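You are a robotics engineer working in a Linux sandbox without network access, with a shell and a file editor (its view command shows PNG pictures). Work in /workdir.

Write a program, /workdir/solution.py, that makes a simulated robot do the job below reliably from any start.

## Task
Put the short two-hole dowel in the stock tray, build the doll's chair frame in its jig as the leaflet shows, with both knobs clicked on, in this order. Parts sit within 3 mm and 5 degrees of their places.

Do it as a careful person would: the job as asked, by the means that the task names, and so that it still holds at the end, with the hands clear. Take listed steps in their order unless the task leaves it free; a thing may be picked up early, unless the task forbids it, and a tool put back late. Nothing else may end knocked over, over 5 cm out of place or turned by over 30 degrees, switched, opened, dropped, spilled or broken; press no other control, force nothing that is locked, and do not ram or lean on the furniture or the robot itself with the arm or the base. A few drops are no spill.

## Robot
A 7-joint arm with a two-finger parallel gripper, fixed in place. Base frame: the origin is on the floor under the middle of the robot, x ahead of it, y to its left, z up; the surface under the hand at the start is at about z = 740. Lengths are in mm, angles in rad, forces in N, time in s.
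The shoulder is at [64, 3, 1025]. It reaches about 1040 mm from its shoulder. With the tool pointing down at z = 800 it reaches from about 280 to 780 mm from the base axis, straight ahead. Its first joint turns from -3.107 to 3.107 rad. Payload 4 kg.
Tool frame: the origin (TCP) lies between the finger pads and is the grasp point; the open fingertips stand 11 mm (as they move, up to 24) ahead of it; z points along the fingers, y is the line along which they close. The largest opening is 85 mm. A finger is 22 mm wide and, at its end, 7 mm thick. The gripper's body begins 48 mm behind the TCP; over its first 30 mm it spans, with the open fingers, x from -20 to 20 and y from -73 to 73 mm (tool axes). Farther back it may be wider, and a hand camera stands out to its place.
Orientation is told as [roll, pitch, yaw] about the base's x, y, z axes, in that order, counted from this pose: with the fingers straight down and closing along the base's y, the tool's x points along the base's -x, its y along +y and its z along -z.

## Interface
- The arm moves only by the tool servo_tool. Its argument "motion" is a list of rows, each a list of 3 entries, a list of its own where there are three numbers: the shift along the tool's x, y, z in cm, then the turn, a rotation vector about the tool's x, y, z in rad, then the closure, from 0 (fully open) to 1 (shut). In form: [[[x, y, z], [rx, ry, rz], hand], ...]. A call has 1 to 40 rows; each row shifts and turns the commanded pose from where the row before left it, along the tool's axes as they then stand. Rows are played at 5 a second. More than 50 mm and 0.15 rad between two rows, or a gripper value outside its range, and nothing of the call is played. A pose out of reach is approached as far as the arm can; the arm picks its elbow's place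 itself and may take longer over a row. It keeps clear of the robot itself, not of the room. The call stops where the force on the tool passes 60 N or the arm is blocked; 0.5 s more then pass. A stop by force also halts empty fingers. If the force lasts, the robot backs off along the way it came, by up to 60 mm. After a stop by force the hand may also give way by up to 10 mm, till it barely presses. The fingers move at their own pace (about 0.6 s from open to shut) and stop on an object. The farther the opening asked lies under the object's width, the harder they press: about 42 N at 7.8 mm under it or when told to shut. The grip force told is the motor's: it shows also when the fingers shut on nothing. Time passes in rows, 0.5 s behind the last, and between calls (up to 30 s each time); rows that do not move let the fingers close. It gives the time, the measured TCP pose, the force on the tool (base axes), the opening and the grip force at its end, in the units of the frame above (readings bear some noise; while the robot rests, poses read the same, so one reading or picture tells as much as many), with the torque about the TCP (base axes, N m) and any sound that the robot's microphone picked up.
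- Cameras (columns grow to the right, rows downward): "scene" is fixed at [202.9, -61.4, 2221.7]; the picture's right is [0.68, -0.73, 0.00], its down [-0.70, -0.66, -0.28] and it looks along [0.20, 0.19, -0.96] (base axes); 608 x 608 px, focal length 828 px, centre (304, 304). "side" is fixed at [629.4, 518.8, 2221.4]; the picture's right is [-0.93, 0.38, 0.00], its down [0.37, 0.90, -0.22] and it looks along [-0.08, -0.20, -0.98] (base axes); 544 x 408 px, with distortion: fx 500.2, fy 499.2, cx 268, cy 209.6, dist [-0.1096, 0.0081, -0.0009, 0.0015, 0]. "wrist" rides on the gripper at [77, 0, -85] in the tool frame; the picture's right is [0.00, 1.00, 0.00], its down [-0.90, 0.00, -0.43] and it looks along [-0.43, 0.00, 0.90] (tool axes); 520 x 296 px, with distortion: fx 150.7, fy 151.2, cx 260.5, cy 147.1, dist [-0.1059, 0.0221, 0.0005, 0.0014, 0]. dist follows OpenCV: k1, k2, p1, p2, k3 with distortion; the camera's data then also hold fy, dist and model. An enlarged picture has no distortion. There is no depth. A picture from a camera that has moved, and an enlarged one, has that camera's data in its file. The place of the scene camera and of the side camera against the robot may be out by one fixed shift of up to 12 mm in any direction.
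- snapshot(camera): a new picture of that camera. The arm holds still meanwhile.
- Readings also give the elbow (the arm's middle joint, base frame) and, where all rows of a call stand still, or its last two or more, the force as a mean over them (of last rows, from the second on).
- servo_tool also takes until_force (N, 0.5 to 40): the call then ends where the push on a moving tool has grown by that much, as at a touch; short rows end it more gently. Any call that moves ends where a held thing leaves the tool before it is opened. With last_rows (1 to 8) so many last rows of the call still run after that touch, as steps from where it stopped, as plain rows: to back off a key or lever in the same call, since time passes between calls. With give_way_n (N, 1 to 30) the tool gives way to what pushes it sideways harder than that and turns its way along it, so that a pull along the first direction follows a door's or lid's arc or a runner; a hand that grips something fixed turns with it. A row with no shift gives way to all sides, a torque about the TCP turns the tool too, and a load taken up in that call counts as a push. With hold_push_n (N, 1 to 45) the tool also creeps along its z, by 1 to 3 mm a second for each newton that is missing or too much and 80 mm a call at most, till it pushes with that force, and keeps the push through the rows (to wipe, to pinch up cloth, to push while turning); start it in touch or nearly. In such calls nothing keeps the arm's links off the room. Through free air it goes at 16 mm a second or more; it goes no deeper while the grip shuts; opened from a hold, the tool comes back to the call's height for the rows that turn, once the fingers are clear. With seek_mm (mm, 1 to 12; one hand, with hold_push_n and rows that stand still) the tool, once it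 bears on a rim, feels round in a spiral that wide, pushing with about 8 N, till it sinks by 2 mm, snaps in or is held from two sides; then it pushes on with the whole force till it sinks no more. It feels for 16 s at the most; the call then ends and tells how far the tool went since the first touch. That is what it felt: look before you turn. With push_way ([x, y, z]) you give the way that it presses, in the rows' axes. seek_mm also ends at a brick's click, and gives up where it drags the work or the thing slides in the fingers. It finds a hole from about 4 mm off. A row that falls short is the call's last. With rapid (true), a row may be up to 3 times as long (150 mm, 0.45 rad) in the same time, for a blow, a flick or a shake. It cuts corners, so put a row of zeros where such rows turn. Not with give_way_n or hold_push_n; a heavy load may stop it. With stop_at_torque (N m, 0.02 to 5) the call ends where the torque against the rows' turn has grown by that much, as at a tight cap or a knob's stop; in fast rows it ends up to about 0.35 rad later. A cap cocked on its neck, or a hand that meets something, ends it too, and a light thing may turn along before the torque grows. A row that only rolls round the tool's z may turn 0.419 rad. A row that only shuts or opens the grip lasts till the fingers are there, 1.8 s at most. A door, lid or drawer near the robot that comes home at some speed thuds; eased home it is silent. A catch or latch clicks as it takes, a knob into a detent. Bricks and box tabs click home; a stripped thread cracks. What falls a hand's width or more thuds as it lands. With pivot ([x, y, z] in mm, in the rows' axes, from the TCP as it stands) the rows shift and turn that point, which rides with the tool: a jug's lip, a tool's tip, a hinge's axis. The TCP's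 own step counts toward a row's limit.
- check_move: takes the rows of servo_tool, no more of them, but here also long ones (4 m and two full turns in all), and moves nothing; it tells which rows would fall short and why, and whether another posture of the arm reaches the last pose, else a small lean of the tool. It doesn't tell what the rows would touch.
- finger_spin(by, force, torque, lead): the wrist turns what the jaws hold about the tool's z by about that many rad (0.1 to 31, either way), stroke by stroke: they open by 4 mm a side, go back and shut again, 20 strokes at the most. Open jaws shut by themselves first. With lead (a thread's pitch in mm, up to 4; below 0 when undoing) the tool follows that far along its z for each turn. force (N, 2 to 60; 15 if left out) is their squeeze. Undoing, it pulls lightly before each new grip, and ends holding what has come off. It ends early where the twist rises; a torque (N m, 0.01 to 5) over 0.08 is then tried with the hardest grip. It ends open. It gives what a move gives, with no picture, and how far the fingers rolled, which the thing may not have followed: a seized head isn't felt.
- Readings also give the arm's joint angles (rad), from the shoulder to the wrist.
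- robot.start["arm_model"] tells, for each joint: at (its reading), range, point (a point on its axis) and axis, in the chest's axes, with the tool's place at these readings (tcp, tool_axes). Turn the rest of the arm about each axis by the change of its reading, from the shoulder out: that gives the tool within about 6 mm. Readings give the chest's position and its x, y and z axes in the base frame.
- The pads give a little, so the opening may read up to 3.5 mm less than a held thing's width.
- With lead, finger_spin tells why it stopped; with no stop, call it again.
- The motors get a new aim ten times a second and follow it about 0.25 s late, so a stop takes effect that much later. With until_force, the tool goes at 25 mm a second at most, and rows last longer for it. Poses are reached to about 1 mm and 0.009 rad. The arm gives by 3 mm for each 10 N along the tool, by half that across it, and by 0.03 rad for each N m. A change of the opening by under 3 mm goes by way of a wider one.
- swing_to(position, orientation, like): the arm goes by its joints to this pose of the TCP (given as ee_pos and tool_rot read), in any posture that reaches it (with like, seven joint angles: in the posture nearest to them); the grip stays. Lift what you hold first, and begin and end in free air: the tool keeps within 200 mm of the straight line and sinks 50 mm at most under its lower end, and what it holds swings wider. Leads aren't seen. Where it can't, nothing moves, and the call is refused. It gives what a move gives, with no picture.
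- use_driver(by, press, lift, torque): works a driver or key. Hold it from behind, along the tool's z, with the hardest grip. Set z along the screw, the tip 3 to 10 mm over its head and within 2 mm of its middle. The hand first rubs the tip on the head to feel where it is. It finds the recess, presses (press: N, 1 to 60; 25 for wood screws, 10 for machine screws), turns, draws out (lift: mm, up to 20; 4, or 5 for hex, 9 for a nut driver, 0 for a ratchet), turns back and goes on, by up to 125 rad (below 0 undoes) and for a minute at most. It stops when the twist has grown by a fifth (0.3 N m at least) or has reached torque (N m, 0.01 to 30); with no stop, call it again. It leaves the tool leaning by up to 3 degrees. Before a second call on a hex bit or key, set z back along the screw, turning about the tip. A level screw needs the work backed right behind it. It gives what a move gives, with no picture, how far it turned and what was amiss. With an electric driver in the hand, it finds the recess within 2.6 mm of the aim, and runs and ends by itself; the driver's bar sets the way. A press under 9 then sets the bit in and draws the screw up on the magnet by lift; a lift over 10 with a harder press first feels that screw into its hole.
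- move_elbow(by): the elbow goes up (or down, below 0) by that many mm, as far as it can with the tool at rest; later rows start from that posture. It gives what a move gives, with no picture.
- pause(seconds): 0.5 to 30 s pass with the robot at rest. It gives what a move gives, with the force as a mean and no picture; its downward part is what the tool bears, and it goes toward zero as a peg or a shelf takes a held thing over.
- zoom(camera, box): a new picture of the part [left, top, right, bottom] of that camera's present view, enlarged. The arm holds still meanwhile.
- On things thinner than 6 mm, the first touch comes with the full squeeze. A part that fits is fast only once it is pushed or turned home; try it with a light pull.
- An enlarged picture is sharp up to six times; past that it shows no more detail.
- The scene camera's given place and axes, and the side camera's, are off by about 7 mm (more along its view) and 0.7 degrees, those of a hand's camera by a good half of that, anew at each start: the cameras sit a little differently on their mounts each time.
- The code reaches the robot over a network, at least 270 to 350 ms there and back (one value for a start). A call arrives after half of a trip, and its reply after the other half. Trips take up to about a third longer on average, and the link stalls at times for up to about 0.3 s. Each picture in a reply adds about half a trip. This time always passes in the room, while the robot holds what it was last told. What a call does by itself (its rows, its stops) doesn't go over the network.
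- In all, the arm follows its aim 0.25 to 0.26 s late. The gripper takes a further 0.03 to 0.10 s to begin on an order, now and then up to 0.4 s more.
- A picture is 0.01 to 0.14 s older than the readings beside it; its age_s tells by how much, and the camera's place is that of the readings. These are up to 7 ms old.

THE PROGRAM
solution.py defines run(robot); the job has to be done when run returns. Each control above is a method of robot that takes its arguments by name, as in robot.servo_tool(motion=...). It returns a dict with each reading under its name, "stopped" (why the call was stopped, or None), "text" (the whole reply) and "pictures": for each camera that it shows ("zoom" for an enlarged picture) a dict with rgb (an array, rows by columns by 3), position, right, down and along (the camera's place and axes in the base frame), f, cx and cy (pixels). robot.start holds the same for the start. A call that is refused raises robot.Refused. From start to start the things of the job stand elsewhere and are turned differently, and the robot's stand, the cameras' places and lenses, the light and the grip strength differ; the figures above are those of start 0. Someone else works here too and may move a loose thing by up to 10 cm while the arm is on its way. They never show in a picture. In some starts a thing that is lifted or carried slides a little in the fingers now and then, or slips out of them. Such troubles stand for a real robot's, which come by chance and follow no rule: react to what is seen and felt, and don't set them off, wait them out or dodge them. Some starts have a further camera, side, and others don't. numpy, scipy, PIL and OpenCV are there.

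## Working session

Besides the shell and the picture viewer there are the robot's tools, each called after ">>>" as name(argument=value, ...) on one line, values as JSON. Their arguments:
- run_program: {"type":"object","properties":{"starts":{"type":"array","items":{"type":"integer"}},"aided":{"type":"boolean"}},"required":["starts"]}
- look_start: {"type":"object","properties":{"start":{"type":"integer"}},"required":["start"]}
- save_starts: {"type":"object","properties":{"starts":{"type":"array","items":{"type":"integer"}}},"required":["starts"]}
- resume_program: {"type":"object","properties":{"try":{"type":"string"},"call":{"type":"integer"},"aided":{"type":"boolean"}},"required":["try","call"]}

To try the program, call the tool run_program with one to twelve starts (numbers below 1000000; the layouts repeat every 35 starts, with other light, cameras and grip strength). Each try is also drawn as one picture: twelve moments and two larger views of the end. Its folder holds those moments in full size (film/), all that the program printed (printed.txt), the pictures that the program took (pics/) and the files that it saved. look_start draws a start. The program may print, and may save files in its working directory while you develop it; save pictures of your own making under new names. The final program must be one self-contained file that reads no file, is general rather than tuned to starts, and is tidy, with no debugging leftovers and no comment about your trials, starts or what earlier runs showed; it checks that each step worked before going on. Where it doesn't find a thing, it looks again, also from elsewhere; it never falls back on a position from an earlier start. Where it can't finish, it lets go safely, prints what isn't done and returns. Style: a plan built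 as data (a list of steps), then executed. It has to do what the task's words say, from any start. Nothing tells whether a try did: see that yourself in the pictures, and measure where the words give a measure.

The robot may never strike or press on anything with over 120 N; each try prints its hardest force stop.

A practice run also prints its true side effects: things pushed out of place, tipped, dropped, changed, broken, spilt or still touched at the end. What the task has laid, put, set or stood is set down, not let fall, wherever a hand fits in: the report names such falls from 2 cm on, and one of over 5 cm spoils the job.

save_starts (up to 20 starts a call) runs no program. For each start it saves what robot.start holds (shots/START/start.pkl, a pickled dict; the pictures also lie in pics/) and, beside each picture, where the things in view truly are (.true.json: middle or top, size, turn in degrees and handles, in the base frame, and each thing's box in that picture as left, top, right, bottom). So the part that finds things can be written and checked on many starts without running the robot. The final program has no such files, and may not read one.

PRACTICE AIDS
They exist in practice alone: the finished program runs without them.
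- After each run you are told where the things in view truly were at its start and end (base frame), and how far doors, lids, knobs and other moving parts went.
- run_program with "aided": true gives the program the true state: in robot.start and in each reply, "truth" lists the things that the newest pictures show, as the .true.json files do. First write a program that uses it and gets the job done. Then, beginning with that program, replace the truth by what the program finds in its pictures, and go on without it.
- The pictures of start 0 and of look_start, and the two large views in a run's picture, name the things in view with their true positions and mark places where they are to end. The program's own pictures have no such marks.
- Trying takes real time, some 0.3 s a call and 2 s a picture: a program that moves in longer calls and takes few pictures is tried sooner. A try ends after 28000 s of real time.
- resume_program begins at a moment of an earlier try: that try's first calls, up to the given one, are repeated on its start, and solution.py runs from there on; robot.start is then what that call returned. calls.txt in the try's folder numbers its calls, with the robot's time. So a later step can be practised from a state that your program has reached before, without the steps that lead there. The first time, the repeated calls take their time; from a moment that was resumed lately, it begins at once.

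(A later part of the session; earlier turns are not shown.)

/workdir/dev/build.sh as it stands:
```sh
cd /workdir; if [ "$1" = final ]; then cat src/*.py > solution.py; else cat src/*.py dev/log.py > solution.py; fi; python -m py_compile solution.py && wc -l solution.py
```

```bash
cd /workdir && cat src/60_bench.py src/70_plan.py
```

```text
# ---------------------------------------------------------------- knowing the bench

WHOLE_PICTURE = (0.0, 0.0, 1.0, 1.0)
PAST_THE_FINGERS = (0.2, 0.0, 0.8, 0.58)
SIGHT = unit([-0.1, 0.0, 1.0])  # in tool axes: the middle of what the camera sees past the fingers
BARS = (BAR, RAIL, DOWEL)
STOCK = ((TRAY, 1), (BAR, 3), (ROD, 2), (RACK, 1), (ORANGE_BEAD, 2), (GREEN_BEAD, 2), (SLEEVE, 2), (KNOB, 2))


class Eye:
    """The hand camera."""

    def __init__(self, robot, arm):
        self.robot, self.arm = robot, arm
        self.lens = robot.start["pictures"]["wrist"]
        self.size = np.array(self.lens["rgb"].shape[1::-1], float)
        axes = frame_on(self.lens["along"], self.lens["right"])
        self.mount = arm.pose.inverse() @ Pose(self.lens["position"], axes)

    def shoot(self, box):
        picture = self.robot.zoom(camera="wrist", box=(np.tile(self.size, 2) * box).tolist())["pictures"]["zoom"]
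        return View(picture, self.arm.pose, self.arm.opening, self.mount)

    def close_up(self, points, margin):
        """A picture that takes in the points with a margin in mm round them."""
        local = (self.arm.pose @ self.mount).local(np.reshape(points, (-1, 3)))
        local[:, 2] = np.maximum(local[:, 2], 15)
        local = (local[:, None] + corners((-margin, -margin, 0), (margin, margin, 0))).reshape(-1, 3)
        flat = local[:, :2] / local[:, 2:]
        square = np.minimum(np.sum(flat ** 2, 1, keepdims=True), 3)
        k1, k2 = self.lens["dist"][:2]
        pixels = flat * (1 + k1 * square + k2 * square ** 2) * self.lens["f"] + (self.lens["cx"], self.lens["cy"])
        low, high = (pixels / self.size).clip(0, 1).min(0), (pixels / self.size).clip(0, 1).max(0)
        half = max((high - low).max() / 2, 1 / 12)
        middle = ((low + high) / 2).clip(half, 1 - half)
        return self.shoot(np.clip([*(middle - half), *(middle + half)], 0, 1))

    def aimed_at(self, target, distance, R):
        return Pose(target - R @ (distance * SIGHT + self.mount.p), R)

    def calibrate(self, sightings):
        """Finds the camera's true place on the hand, and the jig's, from where each view shows the jig."""
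        jig = standing(azimuth_of(sightings[0][1].R[:, 0])).shifted(sightings[0][1].p)
        found = [(view, edges(view, JIG, pose, 0.7, view.hidden)) for view, pose in sightings]

        def guess(x):
            return self.mount @ Pose(x[:3], turn(x[3:6])), Pose(jig.p + x[6:9], turn(x[9] * UP) @ jig.R)

        def misses(x):
            mount, pose = guess(x)
            result = []
            for view, (points, normals, targets, distinct, _) in found:
                view.camera = view.tool @ mount
                result.append(distinct * np.sum(normals * (targets - view.project(pose.place(points))), 1))
            return np.concatenate(result + [x[:6] / (8, 8, 8, 0.015, 0.015, 0.015)])

        rough = least_squares(misses, np.zeros(10), x_scale="jac").x
        self.mount, pose = guess(least_squares(misses, rough, loss="soft_l1", f_scale=0.3, x_scale="jac").x)
        return pose


@dataclass
class Way:
    """A pose that the arm can take, the posture for it and what it costs."""
    pose: Pose
    posture: np.ndarray
    cost: float


class Bench:
    """The table and what is on it, and the arm's way round it."""

    def __init__(self, robot):
        self.arm = Arm(robot)
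        self.eye = Eye(robot, self.arm)
        self.scene = robot.start["pictures"]["scene"]
        self.table = self.jig = None
        self.things = []
        self.load = None  # the thing in the fingers, with its pose in tool axes
        self.headroom = TABLE_Z + 200  # what has not been seen is taken to reach this high

    def loose(self, *shapes):
        return [thing for thing in self.things if thing.shape in shapes and not thing.fixed]

    def solids(self, *ignored):
        return (self.table.walls() if self.table else []) + [
            solid for thing in self.things if thing not in ignored for solid in thing.solids()]

    def travel(self, ways):
        """Goes by the cheapest of the ways that has a clear route, and returns it."""
        skin = np.vstack([hand_skin(self.arm.opening)] + ([self.load.skin()] if self.load else []))
        solids = self.solids() + [half_space(self.headroom * UP, UP)]
        for way in sorted(ways, key=lambda way: way.cost + EFFORT * self.arm.effort(way.posture))[:60]:
            route = self.arm.room(way.posture[None], skin, solids)[0] > 10 and self.arm.route(way.posture, skin, solids)
            if route:
                self.arm.swing(route, way.pose)
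                return way
        raise Trouble("there is no clear way to go")

    def go_to_one_of(self, poses, costs):
        p, R = np.array([[pose.p] for pose in poses]), np.array([[pose.R] for pose in poses])
        self.travel([Way(poses[index], q[0], costs[index] + cost) for index, q, cost in self.arm.postures(p, R)])
        self.arm.rest()

    def look_from(self, target, distance, slant=0.0, azimuth=None):
        """Brings the camera to look at the target, about as far and as tilted as asked."""
        poses, costs = [], []
        for heading, tilt, stretch in product(np.arange(-180, 180, 15) * DEG, np.arange(-15, 61, 15) * DEG,
                                              (1, 1.25, 1.6)):
            poses.append(self.eye.aimed_at(target, distance * stretch, hand_frame(heading, tilt)))
            astray = 0 if azimuth is None else angle_between(level(heading), level(azimuth))
            costs.append(5 * abs(tilt - slant) + 4 * (stretch - 1) + 1.5 * astray)
        self.go_to_one_of(poses, costs)

    def look_at_frame(self, slant):
        """Brings the camera over the jig, with the jig lying across the picture."""
        across, middle = azimuth_of(self.jig.pose.R[:, 1]), self.jig.pose.place(2 * ROD_HALF * UP)
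        choices = list(product((0, np.pi), (0, -25 * DEG, 25 * DEG), (0, 15 * DEG)))
        self.go_to_one_of([self.eye.aimed_at(middle, 195, hand_frame(across + half_turn + swerve, slant + tilt))
                           for half_turn, swerve, tilt in choices],
                          [1.4 * abs(swerve) + 1.2 * tilt for _, swerve, tilt in choices])

    def coloured(self, view):
        hulls = [thing.pose.place(hull) for thing in self.things for hull in thing.shape.hulls]
        view.learn_colours(self.table.grid(0, 6), view.hidden | view.cover(hulls, 2.0))
        return view

    def masks(self, views, thing=None):
        """What the hand and the things above this thing hide in each view; without one, all that is known."""
        others = [other for other in self.things if other is not thing and other.shape not in (JIG, TRAY)]
        hulls = [other.pose.place(hull) for other in others for hull in other.shape.hulls]
        hulls = [hull for hull in hulls if thing is None or hull[:, 2].max() > thing.pose.p[2] + 5]
        carried = [self.load.pose.place(hull) for hull in self.load.shape.hulls] if self.load else []
        return [view.hidden | view.cover(hulls + [view.tool.place(hull) for hull in carried], 1.0) for view in views]

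    def survey(self):
        """Finds everything on the table, and calibrates the camera on the way."""
        views = self.find_bearings() + self.jig_views() + self.table_views()
        self.calibrate(views)
        leaflet = self.loose(LEAFLET)[0]
        leaflet.pose = find_leaflet(views, self.table) or leaflet.pose
        self.take_stock(views, self.table)
        self.headroom = self.table.pose.p[2] + 55

    def find_bearings(self):
        """Finds table, leaflet and jig from high above the place that the scene camera is aimed at."""
        eye, along = self.scene["position"], self.scene["along"]
        near = eye + along * (TABLE_Z - eye[2]) / along[2]
        base = self.arm.kin.shoulder
        outward = azimuth_of(near - base)
        for reach, sideways in ((460, 0), (400, 0.2), (500, -0.2)):
            views = []
            place = base + reach * level(outward + sideways) + (TABLE_Z + 340 - base[2]) * UP
            for tilt in (0.55, 0.2):
                self.go_to_one_of([Pose(place, hand_frame(outward, tilt))], [0])
                view = self.eye.shoot(WHOLE_PICTURE)
                view.learn_colours(Table(Pose(near, np.eye(3)), np.array([220, 220])).grid(0, 10), view.hidden)
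                views.append(view)
            table = find_table(views, near, base)
            leaflet = find_leaflet(views, table)
            self.things = [Thing(LEAFLET, leaflet)] if leaflet else []
            jig = locate(views, self.masks(views), table, table, JIG)
            if jig and leaflet and table.half.min() > 300:
                self.table, self.jig = table, Thing(JIG, jig, fixed=True)
                self.things.append(self.jig)
                self.headroom = TABLE_Z + 80
                return views
        raise Trouble("table, leaflet and jig were not found")

    def jig_views(self):
        """Pictures of the jig from above and from two sides."""
        outward = azimuth_of(self.jig.pose.p - self.arm.kin.shoulder)
        views = []
        for heading, slant, distance in ((0, 0, 200), (-70, 45, 250), (70, 45, 250)):
            self.look_from(self.jig.pose.place(JIG_HEIGHT * UP), distance, slant * DEG, outward + heading * DEG)
            views.append(self.coloured(self.eye.close_up(self.jig.pose.place(JIG.hulls[0]), 15)))
        return views

    def table_views(self):
        """Pictures that cover the table."""
        views = []
        for x, y in ((-0.62, 0.25), (-0.62, -0.55), (0, -0.55), (0, 0.05), (0.62, 0.2), (0.62, -0.55)):
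            self.look_from(self.table.pose.place((*(self.table.half * (x, y)), 0)), 380)
            views.append(self.coloured(self.eye.shoot(PAST_THE_FINGERS)))
        return views

    def views_round(self, place, distance, azimuth=None):
        """Pictures of a place from above and from either side of the azimuth."""
        azimuth = azimuth_of(place - self.arm.kin.shoulder) if azimuth is None else azimuth
        views = []
        for slant, side in ((0, None), (30, 1), (30, -1)):
            self.look_from(place, distance, slant * DEG, side and azimuth + side * np.pi / 2)
            views.append(self.coloured(self.eye.shoot(PAST_THE_FINGERS)))
        return views

    def calibrate(self, views):
        """Calibrates the camera on all the views that show the jig well."""
        sightings = [(view, self.sight_jig(view)) for view in views]
        sightings = [(view, found.pose) for view, found in sightings if found.support > 0.7 and found.count > 80]
        if len(sightings) < 4:
            raise Trouble("the jig is not clear enough in the pictures to calibrate the camera on")
        self.jig.pose = self.eye.calibrate(sightings)
        self.table.pose.p[2] = self.jig.pose.p[2]
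        for view in views:
            view.mount_camera(self.eye.mount)

    def sight_jig(self, view):
        stances = [standing(azimuth_of(self.jig.pose.R[:, 0]) + change * DEG) for change in range(-4, 5, 2)]
        found = search([view], [view.hidden], self.table.around(self.jig.pose.p, 170), JIG, stances, [24], 1)
        spread = np.array([10, 10, 10, 0.02, 0.02, 0.03])
        return max((fit([view], JIG, pose, spread, reach) for pose in [self.jig.pose] + [p for _, p in found]
                    for reach in (4, 8)), key=lambda option: option.support * option.count)

    def missing(self):
        """The shapes of the things that should be on the table, but whose place is not known."""
        known = [thing.shape for thing in self.things + [self.load] if thing]
        known = [BAR if shape in BARS else shape for shape in known]
        return [shape for shape, count in STOCK for _ in range(count - known.count(shape))]

    def take_stock(self, views, area):
        """Adds the missing things that the views show in the area."""
        for shape in self.missing():
            pose = locate(views, self.masks(views), self.table, area, shape)
            if pose:
                thing = Thing(shape, pose)
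                if shape is BAR:
                    thing.shape, thing.pose = find_holes(views, self.masks(views, thing), pose)
                self.things.append(thing)

    def tell_bars_apart(self):
        for bar in self.loose(BAR):
            views = self.views_round(bar.pose.p, 260, azimuth_of(bar.pose.axis))
            hidden = self.masks(views, bar)
            bar.shape, bar.pose = find_holes(views, hidden, refit(views, hidden, BAR, bar.pose, 9).pose)

    def search_for(self, shapes, place=None):
        """Looks for missing things of these shapes, first round the place, then all over the table."""
        def wanted():
            return any(shape in self.missing() for shape in shapes)

        if place is not None and wanted():
            self.take_stock(self.views_round(place, 330), self.table.around(place, 260))
        if wanted():
            self.take_stock(self.table_views(), self.table)

    def find_again(self, things):
        """Forgets where these things were and looks for them."""
        self.things = [thing for thing in self.things if thing not in things]
        for thing in things:
            self.search_for([BAR if thing.shape in BARS else thing.shape], thing.pose.p)

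    def gone_from_view(self):
        """The loose things that a picture from here shows to have left their places."""
        view = self.coloured(self.eye.shoot(WHOLE_PICTURE))
        gone = []
        for thing in self.loose(TRAY, *BARS, ROD, ORANGE_BEAD, GREEN_BEAD, SLEEVE, KNOB):
            share, seen = colour_share([view], self.masks([view], thing), thing.shape, thing.pose)
            near = length(thing.pose.p - view.camera.p) < 400
            if near and seen > max(2 * thing.shape.radius * thing.shape.half, 250) and share < 0.25:
                gone.append(thing)
        return gone

    def measure(self, thing, reach=4.0):
        """Fits a thing to a close picture from here."""
        view = self.eye.close_up(thing.pose.place(np.vstack(thing.shape.hulls)), 12)
        views = [self.coloured(view) if thing.shape is TRAY else view]
        return refit(views, self.masks(views, thing), thing.shape, thing.pose, reach, rise=0.3)

    def confirm(self, thing):
        """Makes sure from here that the thing and its neighbours are where they were, and measures it."""
        gone = self.gone_from_view()
        seen = self.measure(thing)
        if seen.support < (0.45 if thing.shape is TRAY else 0.7) or length(seen.pose.p - thing.pose.p) > 5:
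            gone = [thing] + [other for other in gone if other is not thing]
        if gone:
            self.find_again(gone)
            raise Trouble("the %s was not where it had been" % gone[0].shape.name)
        thing.pose = seen.pose

# ---------------------------------------------------------------- choosing grips

FINGER_GAP = 3.5  # between each open finger and the thing
LEAST_ROOM = 2.4
LEAST_ABOVE_TABLE = 1.7
PICK_RISE = 80.0


@dataclass
class Grip:
    pose: Pose  # the thing's, in tool axes
    cost: float


@dataclass
class Hold(Way):
    """A way to have a gripped thing at a pose; the way's own pose is straight above that."""
    grip: Grip = None
    tool: Pose = None
    thing: Thing = None


def open_for(shape):
    return 2 * (shape.radius + FINGER_GAP)


def grip_pose(lean, roll, along, x, z):
    """A thing whose axis leans from the wrist towards the camera, and crosses the pads at (x, z)."""
    R = turn([0, np.pi - lean, 0]) @ turn(roll * UP)
    return Pose(np.array([x, 0, z]) - along * R[:, 2], R)


def grips_for(shape, final):
    """The grips worth trying, best first. A final grip is one to fit the thing in with."""
    if shape in BARS:
        leans, best_lean = (45, 60, 72, 82, 90, 98, 108, 120, 135), 90
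        places = (0, -6, 6, -13, 13, -22, 22, -34, 34) + (() if final else (-75, 75, -100, 100, -122, 122))
    elif shape is ROD:
        leans, best_lean, places = (55, 65, 75, 85, -65, -75), 70, (-10, -30, 10, 30, 75)
    elif shape is KNOB:
        leans, best_lean, places = (0, 15, 30, 45, 60, 75, -15, -30), 20, (0, 3)
    else:
        leans, best_lean = (0, 15, 30, 42, 53, 60, 70, -40, -50), 45
        places = (8, 22, -8) if shape is SLEEVE else (0,)
    rolls = (0, -8, 8, -16, 16, -24, 24, -34, 34) if shape is RAIL and final else (0,)
    pad_points = list(product((0,) if shape.half > 30 else (0, -4.5, 4.5), (9, 14, 17.5, 19.5, 22)))
    grips = []
    for lean, roll, along, (x, z) in product(np.array(leans) * DEG, np.array(rolls) * DEG, places, pad_points):
        pose = grip_pose(lean, roll, along, x, z)
        beyond = fingertip(2 * shape.radius) - z
        margin = beyond * abs(np.sin(lean)) + 5 * abs(np.cos(lean)) if shape.half > 30 else min(beyond, 11 - abs(x))
        if margin < 4 or (shape is RAIL and final and not shows_a_hole(pose)):
            continue
        cost = abs(lean - best_lean * DEG) + abs(roll) + abs(along - places[0]) / 60 + 5 / margin
        grips.append(Grip(pose, cost))
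    return sorted(grips, key=lambda grip: grip.cost)


def shows_a_hole(pose):
    """Whether the camera sees an inner hole of a rail that has this pose in tool axes."""
    x, _, z = pose.place((RAIL_RADIUS, 0, SOCKET_X))
    return -45 * DEG < np.arctan2(x - 77, z + 85) < 13 * DEG


def likenesses(shape, pose, by_holes):
    """The poses in which a thing looks the same, or does so but for its holes."""
    ends = [pose] if shape in (ROD, KNOB) else [pose, pose @ END_FOR_END]
    if by_holes:
        return [end @ standing(roll) for end in ends for roll in (0, np.pi)]
    ends = [Pose(end.p, frame_on(end.axis, UP if abs(end.axis[2]) < 0.9 else None)) for end in ends]
    return [end @ standing(roll) for end in ends for roll in np.arange(0, 360, 10) * DEG]


def aligned(pose, goal, by_holes=False):
    """The likeness of the goal that a thing at this pose reaches by the least turn."""
    if by_holes:
        return min(likenesses(RAIL, goal, True), key=lambda other: length(rotvec_of(pose.R.T @ other.R)))
    return Pose(goal.p, frame_on(goal.axis * np.sign(goal.axis @ pose.axis), pose.R[:, 0]))


class Planner:
    """Finds grips with which a thing can be both picked up and put where it is wanted."""

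    def __init__(self, bench):
        self.bench, self.arm = bench, bench.arm

    def holds(self, thing, grips, poses, rise, costs=None):
        """All clear ways, by straight descent, to have the thing in one of the grips at one of the poses."""
        R = np.einsum("vij,gkj->gvik", [pose.R for pose in poses], [grip.pose.R for grip in grips])
        p = np.array([pose.p for pose in poses]) - np.einsum("gvij,gj->gvi", R, [grip.pose.p for grip in grips])
        skin, solids = hand_skin(open_for(thing.shape)), self.bench.solids(thing)
        g, v = np.nonzero((R[..., 2, 2] < -0.03) & (np.abs(R[..., 2, 1]) < 0.6))
        p, R = p[g, v], R[g, v]
        keep = (p[:, 2] + (R[:, 2] @ skin[:, :3].T - skin[:, 3]).min(1)
                > self.bench.table.pose.p[2] + LEAST_ABOVE_TABLE)
        room = np.where(keep, np.inf, 0.0)
        for height in (0, 25, rise / 2, rise):
            keep = room > LEAST_ROOM
            room[keep] = np.minimum(room[keep], clearance(p[keep] + height * UP, R[keep], skin, solids))
        g, v, p, R, room = (values[room > LEAST_ROOM] for values in (g, v, p, R, room))
        if not len(g):
            return []
        heights = np.array([rise, rise / 2, 0])[:, None] * UP
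        found = self.arm.postures(p[:, None] + heights, np.repeat(R[:, None], 3, axis=1))
        if not found:
            return []
        arm_room = self.arm.forearm_room(np.array([q[-1] for _, q, _ in found]), solids)
        extra = 8 / room + 1.2 * np.abs(R[:, 2, 1]) + (0 if costs is None else np.array(costs)[v])
        return [Hold(Pose(p[i] + rise * UP, R[i]), q[0], cost + extra[i], grips[g[i]], Pose(p[i], R[i]), thing)
                for (i, q, cost), free in zip(found, arm_room) if free > 15]

    def picks(self, thing, targets, rise, final, costs=None):
        """The ways to pick the thing up for one of the targets, with the cost of the whole move."""
        grips = grips_for(thing.shape, final)
        poses = likenesses(thing.shape, thing.pose, final and thing.shape is RAIL)
        askew = [4 * np.arccos(min(abs(pose.R[:, 0] @ thing.pose.R[:, 0]), 1)) * (thing.shape is RAIL) for pose in poses]
        batch = max(3000 // max(len(poses), len(targets)), 8)
        found = []
        for first in range(0, len(grips), batch):
            if found and min(pick.cost for pick in found) < grips[first].cost + 2.5:
                break
            picks = self.holds(thing, grips[first:first + batch], poses, PICK_RISE, askew)
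            usable = list({id(pick.grip): pick.grip for pick in picks}.values())
            puts = self.holds(thing, usable, targets, rise, costs) if usable else []
            for grip in usable:
                ends = [put for put in puts if put.grip is grip]
                postures, prices = np.array([put.posture for put in ends]), [put.cost for put in ends]
                for pick in (pick for pick in picks if ends and pick.grip is grip):
                    pick.cost += grip.cost + np.min(prices + EFFORT * self.arm.effort(postures, pick.posture))
                    found.append(pick)
        return found

    def free_places(self, thing):
        """Poses for a thing on a clear and handy part of the table, and what each one costs."""
        table, shape = self.bench.table, thing.shape
        spots = Table(table.pose, table.half - 60).grid(0, 35).reshape(-1, 3)
        solids = self.bench.solids(thing)
        outward = azimuth_of(self.bench.jig.pose.p - self.arm.kin.shoulder)
        stances = [(lying(outward + change * DEG, shape.radius), 0) for change in range(0, 180, 30)]
        if shape is ROD:
            stances = [(lying(outward + change * DEG, 9), 0) for change in range(0, 360, 60)]
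        elif shape.half < 100:
            stances = [(standing(0, shape.half), 0)] + [(stance, 4) for stance, _ in stances[::3]]
        places = []
        for stance, penalty in stances:
            along = np.linspace(-shape.half, shape.half, 9)[:, None] * stance.axis
            points = spots[:, None] + stance.p + along
            room = np.min([solid.distance(points).min(1) for solid in solids], axis=0) - shape.radius
            on_table = (np.abs(table.pose.local(points)[..., :2]) < table.half - 30).all((1, 2))
            cost = (penalty + 60 / room.clip(1, 70) + np.abs(length(spots - self.arm.kin.shoulder) - 600) / 150
                    + length(spots - thing.pose.p) / 600)
            cost[~on_table | (room < 14)] = np.inf
            places += [(stance.shifted(spots[i]), cost[i]) for i in np.argsort(cost)[:2] if np.isfinite(cost[i])]
        places = [(pose, cost + 4 * np.arccos(min(abs(pose.R[2, 0]), 1)) * (shape is RAIL))
                  for place, cost in places for pose in likenesses(shape, place, False)]
        if not places:
            raise Trouble("there is no free place on the table")
        return zip(*places)
```

```bash
cd /workdir && cat src/80_job.py; cat dev/recs.py dev/lg.sh dev/resume.py
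```

```text
# ---------------------------------------------------------------- the job

@dataclass(frozen=True)
class Step:
    text: str
    shape: Shape
    how: str  # "lay" in the tray, "stand" in a socket, "thread" on the rods or "click" on a tip
    side: int  # -1 or 1 for one of the rods, 0 for both or neither
    foot: float  # how high above the table the part's underside comes to rest

    @property
    def depth(self):
        """How far the part sinks from where it first meets the tray, socket or rod."""
        return {"lay": TRAY_HEIGHT, "stand": JIG_HEIGHT}.get(self.how, TIP_HEIGHT) - self.foot

    @property
    def rise(self):
        """How high above its seat the part is brought in."""
        return {"lay": PICK_RISE, "stand": ROD_HALF + 45}.get(self.how, self.depth + 28)


def both(text, shape, how, foot):
    return [Step(text % which, shape, how, side, foot) for which, side in (("first", -1), ("second", 1))]


STACK = SOCKET_FLOOR + np.cumsum([ROD_FOOT, 25, 22, 68, 22])
TIP_HEIGHT = SOCKET_FLOOR + 2 * ROD_HALF

PLAN = [
    Step("put the two-hole dowel in the stock tray", DOWEL, "lay", 0, TRAY_FLOOR),
    *both("stand the %s rod in the jig", ROD, "stand", SOCKET_FLOOR),
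    Step("thread the lower rail on by its inner holes", RAIL, "thread", 0, STACK[0]),
    *both("thread the %s orange bead on", ORANGE_BEAD, "thread", STACK[1]),
    *both("thread the %s sleeve on", SLEEVE, "thread", STACK[2]),
    *both("thread the %s green bead on", GREEN_BEAD, "thread", STACK[3]),
    Step("thread the upper rail on by its inner holes", RAIL, "thread", 0, STACK[4]),
    *both("click the %s knob on", KNOB, "click", TIP_HEIGHT - KNOB_BORE),
]

SQUEEZE = 9.0  # how far under a thing's width the opening is asked
ATTEMPTS = 10
PROBES = [(0, 0), (0, 0), (0, 1), (0, -1), (1, 0), (-1, 0)]  # where to try a mouth, in the jig's axes


class Builder:
    """Carries out the steps."""

    def __init__(self, robot):
        self.bench = Bench(robot)
        self.arm, self.eye = self.bench.arm, self.bench.eye
        self.planner = Planner(self.bench)
        self.tips = {}  # where the tips of the standing rods were last seen
        self.engaged = False  # whether the load is in its socket or on its rod

    # ---- where things go

    def tray(self):
        self.bench.search_for([TRAY])
        if not self.bench.loose(TRAY):
            raise Trouble("the tray was not found")
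        return self.bench.loose(TRAY)[0]

    def seat(self, step):
        base = self.tray() if step.how == "lay" else self.bench.jig
        if step.shape in BARS:
            return base.pose @ lying(0, step.foot + RAIL_RADIUS)
        return base.pose @ standing(0, step.foot + step.shape.half).shifted([step.side * SOCKET_X, 0, 0])

    def seats(self, step):
        return likenesses(step.shape, self.seat(step), step.shape is RAIL)

    def entry(self, step):
        """The part's pose where it first meets the tray, socket or rod."""
        pose = self.seat(step).shifted(step.depth * UP)
        if step.how in ("lay", "stand"):
            return pose
        if step.side:
            return Pose(np.append(self.tips[step.side][:2], pose.p[2]), pose.R)
        middle, span = (self.tips[1] + self.tips[-1]) / 2, self.tips[1] - self.tips[-1]
        return lying(azimuth_of(span), 0).shifted(np.append(middle[:2], pose.p[2]))

    # ---- picking up

    def fetch(self, step):
        """Picks up a part for the step, or else moves one to a better place."""
        bench = self.bench
        if step.shape in BARS:
            bench.search_for([BAR])
            bench.tell_bars_apart()
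        elif not bench.loose(step.shape):
            bench.search_for([step.shape])
        parts = bench.loose(step.shape)
        if not parts:
            bench.find_again(bench.loose(BAR))
            raise Trouble("no %s was found" % step.shape.name)
        picks = [pick for part in parts for pick in self.planner.picks(part, self.seats(step), step.rise, True)]
        if picks:
            return self.pick_up(picks)
        for part in parts:
            places, costs = self.planner.free_places(part)
            picks += self.planner.picks(part, places, PICK_RISE, False, costs)
        if not picks:
            bench.find_again(parts)
            raise Trouble("the %s cannot be gripped where it lies" % step.shape.name)
        self.pick_up(picks)
        self.set_aside()
        raise Trouble("the %s had to be moved first" % step.shape.name)

    def pick_up(self, picks):
        bench, arm = self.bench, self.arm
        arm.grip(open_for(picks[0].thing.shape))
        pick = bench.travel(picks)
        thing = pick.thing
        arm.rest()
        bench.confirm(thing)
        tool = aligned(pick.tool @ pick.grip.pose, thing.pose) @ pick.grip.pose.inverse()
        arm.move(tool.shifted(45 * UP))
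        if arm.feel(tool.shifted(6 * UP), force=5, step=4) or arm.feel(tool, force=5, step=1.5):
            arm.move(arm.aim.shifted(30 * UP), pick.pose)
            bench.find_again([thing])
            raise Trouble("the hand met something on its way to the %s" % thing.shape.name)
        arm.grip(2 * thing.shape.radius - SQUEEZE)
        held = arm.pose.inverse() @ thing.pose
        bench.things.remove(thing)
        bench.load = Thing(thing.shape, held.shifted([0, -held.p[1], 0]))
        self.check_load()
        arm.move(tool.shifted(20 * UP), pick.pose, step=12)
        self.check_load()

    def holding(self):
        return self.bench.load and -4.5 < self.arm.opening - 2 * self.bench.load.shape.radius < 2.5

    def check_load(self):
        if not self.holding():
            raise Trouble("the %s is not in the fingers" % self.bench.load.shape.name)

    def measure_load(self):
        """Finds how the part sits in the fingers, from pictures of what tells most about it."""
        self.check_load()
        load, tool = self.bench.load, self.arm.pose
        pose = tool @ load.pose
        views = [self.eye.close_up(pose.place(np.vstack(load.shape.hulls)), 8)]
        spots = {ROD: (-ROD_HALF + 13,), RAIL: (SOCKET_X, -SOCKET_X)}.get(load.shape, ())
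        views += [self.eye.close_up(pose.place(z * UP), 24) for z in spots]
        found = fit_held(views, load.shape, pose)
        if found.support < 0.5:
            raise Trouble("the %s cannot be made out in the fingers" % load.shape.name)
        load.pose = tool.inverse() @ found.pose

    # ---- putting down

    def carry_to(self, poses, rise, costs=None):
        """Brings the load straight above one of the poses, and returns that one."""
        load = self.bench.load
        raised = [pose.shifted(3 * UP) for pose in poses]
        hold = self.bench.travel(self.planner.holds(load, [Grip(load.pose, 0)], raised, rise - 3, costs))
        self.arm.rest()
        self.check_load()
        return (hold.tool @ load.pose).shifted(-3 * UP)

    def tool_for(self, pose, by_holes=False):
        """The tool's pose that brings the load to this pose."""
        load = self.bench.load
        return aligned(self.arm.pose @ load.pose, pose, by_holes) @ load.pose.inverse()

    def let_go(self, rise):
        """Opens the fingers and draws them straight up."""
        self.arm.grip(open_for(self.bench.load.shape))
        self.bench.load, self.engaged = None, False
        self.arm.move(self.arm.aim.shifted(12 * UP), self.arm.aim.shifted(rise * UP), step=20)

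    def set_aside(self):
        """Sets the load down on a clear part of the table, and looks where it has come to rest."""
        load = self.bench.load
        places, costs = self.planner.free_places(load)
        tool = self.tool_for(self.carry_to(places, PICK_RISE, costs))
        if not self.arm.feel(tool.shifted(6 * UP), force=4, step=4):
            self.arm.feel(tool.shifted(-15 * UP), force=3, step=1)
        thing = Thing(load.shape, self.arm.pose @ load.pose)
        self.let_go(PICK_RISE)
        self.bench.find_again([thing])

    def fit_in(self, step):
        """Brings the load to its seat and lets go of it there."""
        self.carry_to(self.seats(step), step.rise)
        if step.how == "lay":
            self.bench.confirm(self.tray())
        if not any(self.enter(step, probe) for probe in PROBES):
            self.arm.move(self.tool_for(self.seat(step), step.shape is RAIL).shifted(step.rise * UP))
            self.set_aside()
            raise Trouble("the %s did not go in, and was set aside" % step.shape.name)
        self.press_home(step) if step.how == "click" else self.sink(step)
        self.let_go(step.rise)

    def enter(self, step, probe):
        """Measures the load beside its way in, and feels it past the mouth; tells whether it went."""
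        arm, jig, by_holes = self.arm, self.bench.jig.pose, step.shape is RAIL
        above = self.tool_for(self.entry(step), by_holes).shifted(18 * UP)
        towards_robot = jig.R[:, 1] * np.sign(jig.local(arm.kin.shoulder)[1])
        arm.move(above, above.shifted(30 * towards_robot * (step.how in ("thread", "click"))))
        self.measure_load()
        offset = jig.R @ (*probe, 0) * (1.6 if step.how == "stand" else 2.6)
        tool = self.tool_for(self.entry(step), by_holes).shifted(offset)
        arm.move(tool.shifted(14 * UP), tool.shifted(5 * UP))
        weight = arm.force[2]
        blocked = arm.feel(tool.shifted(-7 * UP), force=7, step=1.5) and arm.pose.p[2] > tool.p[2] - 5
        if step.shape is RAIL and not blocked:  # a rail that rests on one tip swings at a very light push
            arm.rest(5)
            blocked = arm.force[2] > weight + 1.3
        self.engaged = not blocked
        self.check_load()
        if blocked:
            arm.move(tool.shifted(10 * UP), step=5)
        else:
            self.bench.load.pose = self.bench.load.pose.shifted(-offset @ tool.R)
        return not blocked

    def sink(self, step):
        """Lowers the load to its seat. Where it binds, it is rocked until it has righted itself."""
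        arm, load = self.arm, self.bench.load
        tool = self.tool_for(self.seat(step), step.shape is RAIL)
        for force in (5, 5, 6, 8, 10, 12):
            bound = arm.feel(tool.shifted(6 * UP), force, step=4) or arm.feel(tool.shifted(-10 * UP), force, step=1.2)
            self.check_load()
            if not bound or arm.pose.p[2] < tool.p[2] + (4 if force < 6 else 14):
                return
            pose = arm.pose @ load.pose
            if step.shape is RAIL:
                arm.rock(pose.p, pose.axis, 4.5 * DEG)
            arm.rock(pose.p, arm.pose.R[:, 1], 2.5 * DEG)
        raise Trouble("the %s binds" % step.shape.name)

    def press_home(self, step):
        """Presses a knob down until it snaps."""
        arm = self.arm
        tool = self.tool_for(self.seat(step))
        arm.sounds.clear()
        for force in (7, 12, 18):
            arm.feel(tool.shifted(-force * UP), force, step=1)
            if any("snap" in sound or "click" in sound for sound in arm.sounds):
                return
            self.check_load()
        raise Trouble("the knob did not click")

    # ---- checking

    def inspect(self, step):
        """Looks whether the step's part is in its seat, from a second side if the first leaves doubt."""
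        bench = self.bench
        part = Thing(step.shape, self.seat(step), fixed=True)
        bench.things.append(part)
        for slant in (0, 35):
            if step.how == "lay":
                bench.look_from(part.pose.p, 260, slant * DEG, azimuth_of(part.pose.axis) + np.pi / 2)
            else:
                bench.look_at_frame(slant * DEG)
            seen = bench.measure(part, 4)
            if seen.support > 0.6 and length(seen.pose.p - part.pose.p) < (15 if step.how == "lay" else 5):
                return seen.pose
        bench.things.remove(part)
        return None

    def see_tips(self, step, part):
        """Measures where the rods' tips are, now that the step's part stands at this pose."""
        if step.how in ("lay", "click"):
            return
        for side in {step.side, *self.tips} - {0}:
            foot = self.bench.jig.pose @ standing(0, SOCKET_FLOOR).shifted([side * SOCKET_X, 0, 0])
            view = self.eye.close_up(foot.place([ROD_TIP.hulls[0][:, 2].min() * UP, 2 * ROD_HALF * UP]), 16)
            found = fit([view], ROD_TIP if step.foot < STACK[4] else ROD_END, foot,
                        np.array([0.2, 0.2, 0.2, 0.02, 0.02, 0]), 5)
            _l('tip', side, found.support, found.count, found.pose.place(2 * ROD_HALF * UP) - foot.place(2 * ROD_HALF * UP))
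            self.tips[side] = (found.pose if found.support > 0.6 else foot).place(2 * ROD_HALF * UP)

    # ---- one step from start to end

    def carry_out(self, step):
        for _ in range(ATTEMPTS):
            try:
                if not self.bench.load:
                    self.fetch(step)
                self.fit_in(step)
            except Trouble as why:
                print("%s: %s" % (step.text, why))
                if not self.recover(step):
                    continue
            seen = self.inspect(step)
            if seen:
                return self.see_tips(step, seen)
            print("%s: the %s is not in its place" % (step.text, step.shape.name))
            self.bench.find_again([Thing(step.shape, self.seat(step))])
        raise Trouble("all attempts to %s failed" % step.text)

    def recover(self, step):
        """Frees the hand of a load that is lost or stuck; tells whether that may be in its seat."""
        load, engaged = self.bench.load, self.engaged
        if load and (engaged or not self.holding()):
            thing = Thing(load.shape, self.arm.pose @ load.pose)
            over_seat = length((thing.pose.p - self.seat(step).p)[:2]) < 15
            self.let_go(max(30, (self.seat(step).p[2] + step.rise if over_seat else TABLE_Z + 100) - thing.pose.p[2]))
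            if over_seat:
                return True
            self.bench.find_again([thing])
        return False

    def stand_down(self):
        """Sets down whatever is still in the fingers."""
        try:
            if self.holding():
                self.set_aside()
        except Trouble:
            if self.holding():
                self.arm.feel(self.arm.aim.shifted((TABLE_Z - self.arm.aim.p[2]) * UP), force=4, step=3)
                self.let_go(PICK_RISE)


def run(robot):
    builder, remaining = Builder(robot), list(PLAN)
    try:
        builder.bench.survey()
        while remaining:
            builder.carry_out(remaining[0])
            remaining.pop(0)
    except Trouble as why:
        print("Stopped: %s. Not done: %s." % (why, "; ".join(step.text for step in remaining)))
        builder.stand_down()
exec(open('/workdir/dev/common.py').read())
SH={s.name:s for s in list(globals().values()) if isinstance(s,Shape)}
class Fake:
    def __init__(s,st): s.start=st
_C={}
def recs(run):
    if run not in _C: _C[run]=pickle.load(open(f'runs/{run}/rec.pkl','rb'))
    return _C[run]
def at(run,i):
    """bench and view as they were at picture i"""
    st,R,_=recs(run); r,z,S,T=R[i]
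    b=Bench(Fake(st)); b.eye.mount=Pose(*S['mount']); b.arm._note(r)
    mk=lambda t: t and Thing(SH[t[0]],Pose(t[1],t[2]),t[3])
    b.things=[mk(t) for t in S['things']]; b.load=mk(S['load']); b.tips=S['tips']; b.truth=T; b.headroom=795
    if S['table']: b.table=Table(Pose(*S['table'][:2]),S['table'][2]); b.jig=[t for t in b.things if t.shape is JIG][0]
    return b,View(z,b.arm.pose,b.arm.opening,b.eye.mount)
def believed(b): return b.things+([Thing(b.load.shape,b.arm.pose@b.load.pose)] if b.load else [])
if __name__=='__main__' and sys.argv[0].endswith('recs.py'):
    run=sys.argv[1]; ims=[]; s=float(os.environ.get('S',1))
    for i in sys.argv[2:]:
        b,v=at(run,int(i)); im=draw(v,[] if os.environ.get('RAW') else believed(b),s); cv2.putText(im,i,(4,16),0,.6,(255,255,0),2); ims.append(im)
    sheet(ims,int(os.environ.get('C',2 if s>1 else 3)))
def show(v,shape,pose,hid=None,s=1.5,w=0.7):
    im=draw(v,[],s); P,n,t,d,_=edges(v,shape,pose,w,v.hidden if hid is None else hid); u=v.project(pose.place(P)); miss=np.sum(n*(t-u),1)
    for a,m,k in zip((u+.5)*s-.5,miss,d): cv2.circle(im,tuple(a.round().astype(int)),1,(0,0,255) if k<=.3 else (0,200,0) if abs(m)<1.5 else (255,0,0),-1)
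    return im
def measured(run):
    import re
    L=open(f'runs/{run}/log.txt').read().split('\n'); out=[]
    for a,b in zip(L,L[1:]):
        m=re.search(r'> measure +<(.*?) \[(.*?)\]',a)
        if m and 'rec' in b: out.append((int(b.split()[-1]),m[1],np.array(m[2].split(),float)))
    return out
NAME={'tray':'tray inside','rack':'rest','rod':'rod','sleeve':'sleeve','knob':'end knob','orange bead':'bead','green bead':'bead','rail':'four','dowel':'two','rail or dowel':'hole'}
def err(T,shape,p):
    T=[t for t in T or [] if NAME.get(shape.name,'?') in t['name']]
    return min((p-t.get('centre',t.get('top')) for t in T),key=length).round(1) if T else None
def held(run,ids,prior=None,draw_it=True):
    b,_=at(run,ids[0]); V=[at(run,i)[1] for i in ids]; P=b.arm.pose@(prior or b.load.pose); t0=time.time()
    f=fit_held(V,b.load.shape,P); G0=b.arm.pose.inverse()@P; G=b.arm.pose.inverse()@f.pose
    w=rotvec_of(G.R@G0.R.T)/DEG
    print(run,ids,b.load.shape.name,'sup %.2f n%d'%(f.support,f.count),'dp(tool)',G.p-G0.p,'swing %.1f roll %.1f'%(w[1],w@G0.axis),'p',G.p,'err',err(b.truth,b.load.shape,f.pose.p),'%.1fs'%(time.time()-t0))
    return [show(v,b.load.shape,f.pose,s=1) for v in V]
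# usage: lg.sh run from to (call numbers)
awk -v a=$2 -v b=$3 '{n=substr($2,2)+0; if(n>=a&&n<=b)print}' /workdir/runs/$1/log.txt | sed -e 's/ *{"joints allow.*//' -e 's/: the force on the tool changed.*/ TOUCH/' -e 's/servo_tool/sv/' -e "s/'until_force'/uf/" | grep -v '< travel *$' | grep -v 'search_for  \[tray\]$' | tr -s ' ' | cut -c1-${4:-190}

def resumed(robot, run, call, closure=None):
    """A Builder in the state that the run had at its last picture up to the call."""
    st, R, _ = _pk.load(open('/workdir/runs/%s/rec.pkl' % run, 'rb'))
    S = [r[2] for r in R if r[2]['call'] <= call][-1]
    now = robot.start; robot = _Proxy(robot); robot.start = st
    B = Builder(robot); b = B.bench
    SH = {s.name: s for s in list(globals().values()) if isinstance(s, Shape)}
    mk = lambda t: t and Thing(SH[t[0]], Pose(t[1], t[2]), t[3])
    b.eye.mount = Pose(*S['mount']); b.things = [mk(t) for t in S['things']]; b.load = mk(S['load']); B.tips = S['tips']; b.headroom = 795
    b.table = Table(Pose(*S['table'][:2]), S['table'][2]); b.jig = [t for t in b.things if t.shape is JIG][0]
    b.arm._note(now); b.arm._take_aim()
    b.arm.closure = closure if closure is not None else 1 - ((2 * b.load.shape.radius - SQUEEZE) if b.load else b.arm.opening) / 85
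    return B
def run(robot):
    try: main(robot)
    except Exception: print(_tb.format_exc()[-900:])
    finally:
        open('log.txt', 'w').write('\n'.join(_LOG) + '\n')
        open('texts.txt', 'w').write('\n'.join('#%d %s' % t for t in _TXT) + '\n')
        _pk.dump((_B[0].arm.robot.start, _REC, _state(_B[0].bench)), open('rec.pkl', 'wb'))
```

```bash
cd /workdir && sh dev/build.sh
```

```text
1821 solution.py
```

>>> run_program(starts=[1,3,5,6], aided=true)

```text
start 1: the program ran to its end; ended at 1004 s after 398 calls; force stops 0; side effects: none; picture: runs/015_start1/film.png
truly, at the start (base frame, mm): short two-hole dowel middle [596.0, -39.0, 753.0], turned 105.0 degrees; stock tray inside top [399.0, 247.0, 745.0], turned -51.0 degrees; knobbed rod middle [756.0, -29.0, 758.0], turned 25.0 degrees; four-hole rail middle [709.0, -49.0, 765.0], turned -64.0 degrees; frame bead middle [429.0, 570.0, 751.0], turned -83.0 degrees; frame bead middle [110.0, 410.0, 751.0], turned 48.0 degrees; corded sleeve middle [417.0, 363.0, 774.0], turned 107.0 degrees; knobbed rod middle [802.0, -7.0, 758.0], turned 25.0 degrees; four-hole rail middle [846.0, 18.0, 765.0], turned -64.0 degrees; frame bead middle [455.0, 490.0, 751.0], turned 71.0 degrees; frame bead middle [593.0, 450.0, 751.0], turned 49.0 degrees; corded sleeve middle [735.0, 262.0, 774.0], turned 48.0 degrees; end knob middle [700.0, 304.0, 752.0], turned 130.0 degrees; end knob middle [295.0, 507.0, 752.0], turned 6.0 degrees; stock tray middle [399.0, 247.0, 755.0], turned -51.0 degrees
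truly, at the end (base frame, mm): short two-hole dowel middle [401.0, 247.0, 758.0], turned 129.0 degrees; stock tray inside top [399.0, 247.0, 745.0], turned -51.0 degrees; knobbed rod middle [503.0, 346.0, 847.0], turned 88.0 degrees; four-hole rail middle [566.0, 284.0, 785.0], turned -45.0 degrees; frame bead middle [503.0, 346.0, 808.0], turned -126.0 degrees; frame bead middle [504.0, 346.0, 898.0], turned -31.0 degrees; corded sleeve middle [503.0, 345.0, 853.0], turned 107.0 degrees; knobbed rod middle [628.0, 221.0, 847.0], turned 44.0 degrees; four-hole rail middle [565.0, 283.0, 922.0], turned -45.0 degrees; frame bead middle [628.0, 222.0, 808.0], turned 41.0 degrees; frame bead middle [628.0, 221.0, 898.0], turned 39.0 degrees; corded sleeve middle [627.0, 221.0, 853.0], turned 59.0 degrees; end knob middle [628.0, 221.0, 948.0], turned 108.0 degrees; end knob middle [503.0, 346.0, 948.0], turned -34.0 degrees; stock tray middle [399.0, 247.0, 755.0], turned -51.0 degrees; long dowel rest middle [752.0, -27.0, 748.0], turned -64.0 degrees
t 1003.6 calls 398 pics 92

start 3: the program ran to its end; ended at 1147 s after 450 calls; force stops 0; side effects: none; picture: runs/015_start3/film.png
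truly, at the start (base frame, mm): short two-hole dowel middle [566.0, -1.0, 753.0], turned -88.0 degrees; stock tray inside top [332.0, 191.0, 745.0], turned -45.0 degrees; knobbed rod middle [726.0, 10.0, 758.0], turned 20.0 degrees; four-hole rail middle [677.0, -6.0, 765.0], turned -69.0 degrees; frame bead middle [493.0, 419.0, 751.0], turned 111.0 degrees; frame bead middle [175.0, 453.0, 751.0], turned -172.0 degrees; corded sleeve middle [432.0, 228.0, 774.0], turned 82.0 degrees; knobbed rod middle [774.0, 27.0, 758.0], turned 20.0 degrees; four-hole rail middle [820.0, 48.0, 765.0], turned -69.0 degrees; frame bead middle [257.0, 456.0, 751.0], turned 112.0 degrees; frame bead middle [399.0, 370.0, 751.0], turned -113.0 degrees; corded sleeve middle [622.0, 290.0, 774.0], turned -50.0 degrees; end knob middle [492.0, 141.0, 752.0], turned -126.0 degrees; end knob middle [252.0, 575.0, 752.0], turned -16.0 degrees; stock tray middle [332.0, 191.0, 755.0], turned -45.0 degrees; long dowel rest middle [723.0, 11.0, 748.0], turned -69.0 degrees
truly, at the end (base frame, mm): short two-hole dowel middle [335.0, 191.0, 758.0], turned -45.0 degrees; stock tray inside top [332.0, 191.0, 745.0], turned -45.0 degrees; knobbed rod middle [468.0, 310.0, 847.0], turned -22.0 degrees; four-hole rail middle [530.0, 248.0, 785.0], turned -45.0 degrees; frame bead middle [593.0, 185.0, 808.0], turned 79.0 degrees; frame bead middle [593.0, 186.0, 898.0], turned 89.0 degrees; corded sleeve middle [468.0, 309.0, 853.0], turned 71.0 degrees; knobbed rod middle [593.0, 185.0, 847.0], turned 87.0 degrees; four-hole rail middle [531.0, 247.0, 922.0], turned -45.0 degrees; frame bead middle [468.0, 310.0, 808.0], turned 101.0 degrees; frame bead middle [468.0, 309.0, 898.0], turned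 -46.0 degrees; corded sleeve middle [593.0, 186.0, 853.0], turned -60.0 degrees; end knob middle [468.0, 310.0, 948.0], turned -135.0 degrees; end knob middle [593.0, 185.0, 948.0], turned -95.0 degrees; stock tray middle [332.0, 191.0, 755.0], turned -45.0 degrees; chair frame leaflet middle [705.0, 466.0, 873.0], turned -37.0 degrees
thread the second green bead on: a swing was stopped: the held thing left the tool; the commanded pose is now the measured one
thread the second green bead on: the green bead is not in its place
thread the second green bead on: a move was stopped: stopped in row 9: the held thing left the tool; the commanded pose is now the measured one
t 1146.5 calls 450 pics 103

start 5: the program ran to its end; ended at 1113 s after 451 calls; force stops 0; side effects: none; picture: runs/015_start5/film.png
truly, at the start (base frame, mm): short two-hole dowel middle [534.0, 94.0, 765.0], turned -40.0 degrees; stock tray inside top [261.0, 332.0, 745.0], turned -45.0 degrees; knobbed rod middle [604.0, 174.0, 758.0], turned 50.0 degrees; four-hole rail middle [489.0, 20.0, 753.0], turned 140.0 degrees; frame bead middle [314.0, 511.0, 751.0], turned -150.0 degrees; frame bead middle [380.0, 343.0, 751.0], turned -68.0 degrees; corded sleeve middle [536.0, 408.0, 774.0], turned -53.0 degrees; knobbed rod middle [637.0, 213.0, 758.0], turned 50.0 degrees; four-hole rail middle [763.0, 271.0, 753.0], turned -43.0 degrees; frame bead middle [453.0, 486.0, 751.0], turned -93.0 degrees; frame bead middle [472.0, 295.0, 751.0], turned 74.0 degrees; corded sleeve middle [173.0, 608.0, 774.0], turned 136.0 degrees; end knob middle [313.0, 652.0, 752.0], turned 70.0 degrees; end knob middle [332.0, 398.0, 752.0], turned 132.0 degrees; long dowel rest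 middle [601.0, 174.0, 748.0], turned -40.0 degrees
truly, at the end (base frame, mm): short two-hole dowel middle [263.0, 332.0, 758.0], turned -45.0 degrees; stock tray inside top [261.0, 332.0, 745.0], turned -45.0 degrees; knobbed rod middle [398.0, 451.0, 847.0], turned 112.0 degrees; four-hole rail middle [460.0, 389.0, 922.0], turned 135.0 degrees; frame bead middle [522.0, 327.0, 808.0], turned -159.0 degrees; frame bead middle [522.0, 327.0, 898.0], turned -79.0 degrees; corded sleeve middle [397.0, 451.0, 853.0], turned -24.0 degrees; knobbed rod middle [522.0, 327.0, 847.0], turned 90.0 degrees; four-hole rail middle [460.0, 389.0, 785.0], turned -45.0 degrees; frame bead middle [398.0, 451.0, 808.0], turned -103.0 degrees; frame bead middle [398.0, 452.0, 898.0], turned 124.0 degrees; corded sleeve middle [523.0, 327.0, 853.0], turned 85.0 degrees; end knob middle [522.0, 327.0, 948.0], turned -9.0 degrees; end knob middle [397.0, 451.0, 948.0], turned 131.0 degrees; stock tray middle [261.0, 332.0, 755.0], turned -45.0 degrees; chair frame leaflet middle [566.0, 625.0, 873.0], turned -52.0 degrees
stand the first rod in the jig: a swing was refused: it found no way there; nothing moved
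thread the lower rail on by its inner holes: the hand met something on its way to the rail
thread the second orange bead on: a swing was refused: it found no way there; nothing moved
t 1112.7 calls 449 pics 105

start 6: the program ran to its end; ended at 1102 s after 422 calls; force stops 0; side effects: none; picture: runs/015_start6/film.png
truly, at the start (base frame, mm): short two-hole dowel middle [562.0, 25.0, 765.0], turned -39.0 degrees; stock tray inside top [204.0, 361.0, 745.0], turned 129.0 degrees; knobbed rod middle [632.0, 107.0, 758.0], turned 51.0 degrees; four-hole rail middle [597.0, 69.0, 765.0], turned -39.0 degrees; frame bead middle [300.0, 458.0, 751.0], turned 108.0 degrees; frame bead middle [126.0, 577.0, 751.0], turned 155.0 degrees; corded sleeve middle [488.0, 292.0, 774.0], turned -159.0 degrees; knobbed rod middle [664.0, 147.0, 758.0], turned 51.0 degrees; four-hole rail middle [722.0, 268.0, 753.0], turned 134.0 degrees; frame bead middle [262.0, 631.0, 751.0], turned 52.0 degrees; frame bead middle [336.0, 505.0, 751.0], turned -78.0 degrees; corded sleeve middle [225.0, 593.0, 774.0], turned -106.0 degrees; end knob middle [189.0, 745.0, 752.0], turned -177.0 degrees; end knob middle [391.0, 309.0, 752.0], turned 32.0 degrees; stock tray middle [204.0, 361.0, 755.0], turned 129.0 degrees
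truly, at the end (base frame, mm): short two-hole dowel middle [204.0, 359.0, 758.0], turned -50.0 degrees; stock tray inside top [204.0, 361.0, 745.0], turned 129.0 degrees; knobbed rod middle [397.0, 451.0, 847.0], turned 112.0 degrees; four-hole rail middle [459.0, 388.0, 785.0], turned 135.0 degrees; frame bead middle [522.0, 326.0, 808.0], turned 108.0 degrees; frame bead middle [397.0, 451.0, 898.0], turned 104.0 degrees; corded sleeve middle [397.0, 450.0, 853.0], turned -138.0 degrees; knobbed rod middle [522.0, 326.0, 847.0], turned 113.0 degrees; four-hole rail middle [460.0, 389.0, 922.0], turned 135.0 degrees; frame bead middle [397.0, 451.0, 808.0], turned 2.0 degrees; frame bead middle [521.0, 326.0, 898.0], turned -78.0 degrees; corded sleeve middle [521.0, 326.0, 853.0], turned -133.0 degrees; end knob middle [397.0, 451.0, 948.0], turned 93.0 degrees; end knob middle [522.0, 326.0, 948.0], turned -9.0 degrees; stock tray middle [204.0, 361.0, 755.0], turned 129.0 degrees; chair frame leaflet middle [710.0, 547.0, 873.0], turned -45.0 degrees
thread the first sleeve on: a swing was stopped: the held thing left the tool; the commanded pose is now the measured one
t 1101.6 calls 422 pics 98
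```

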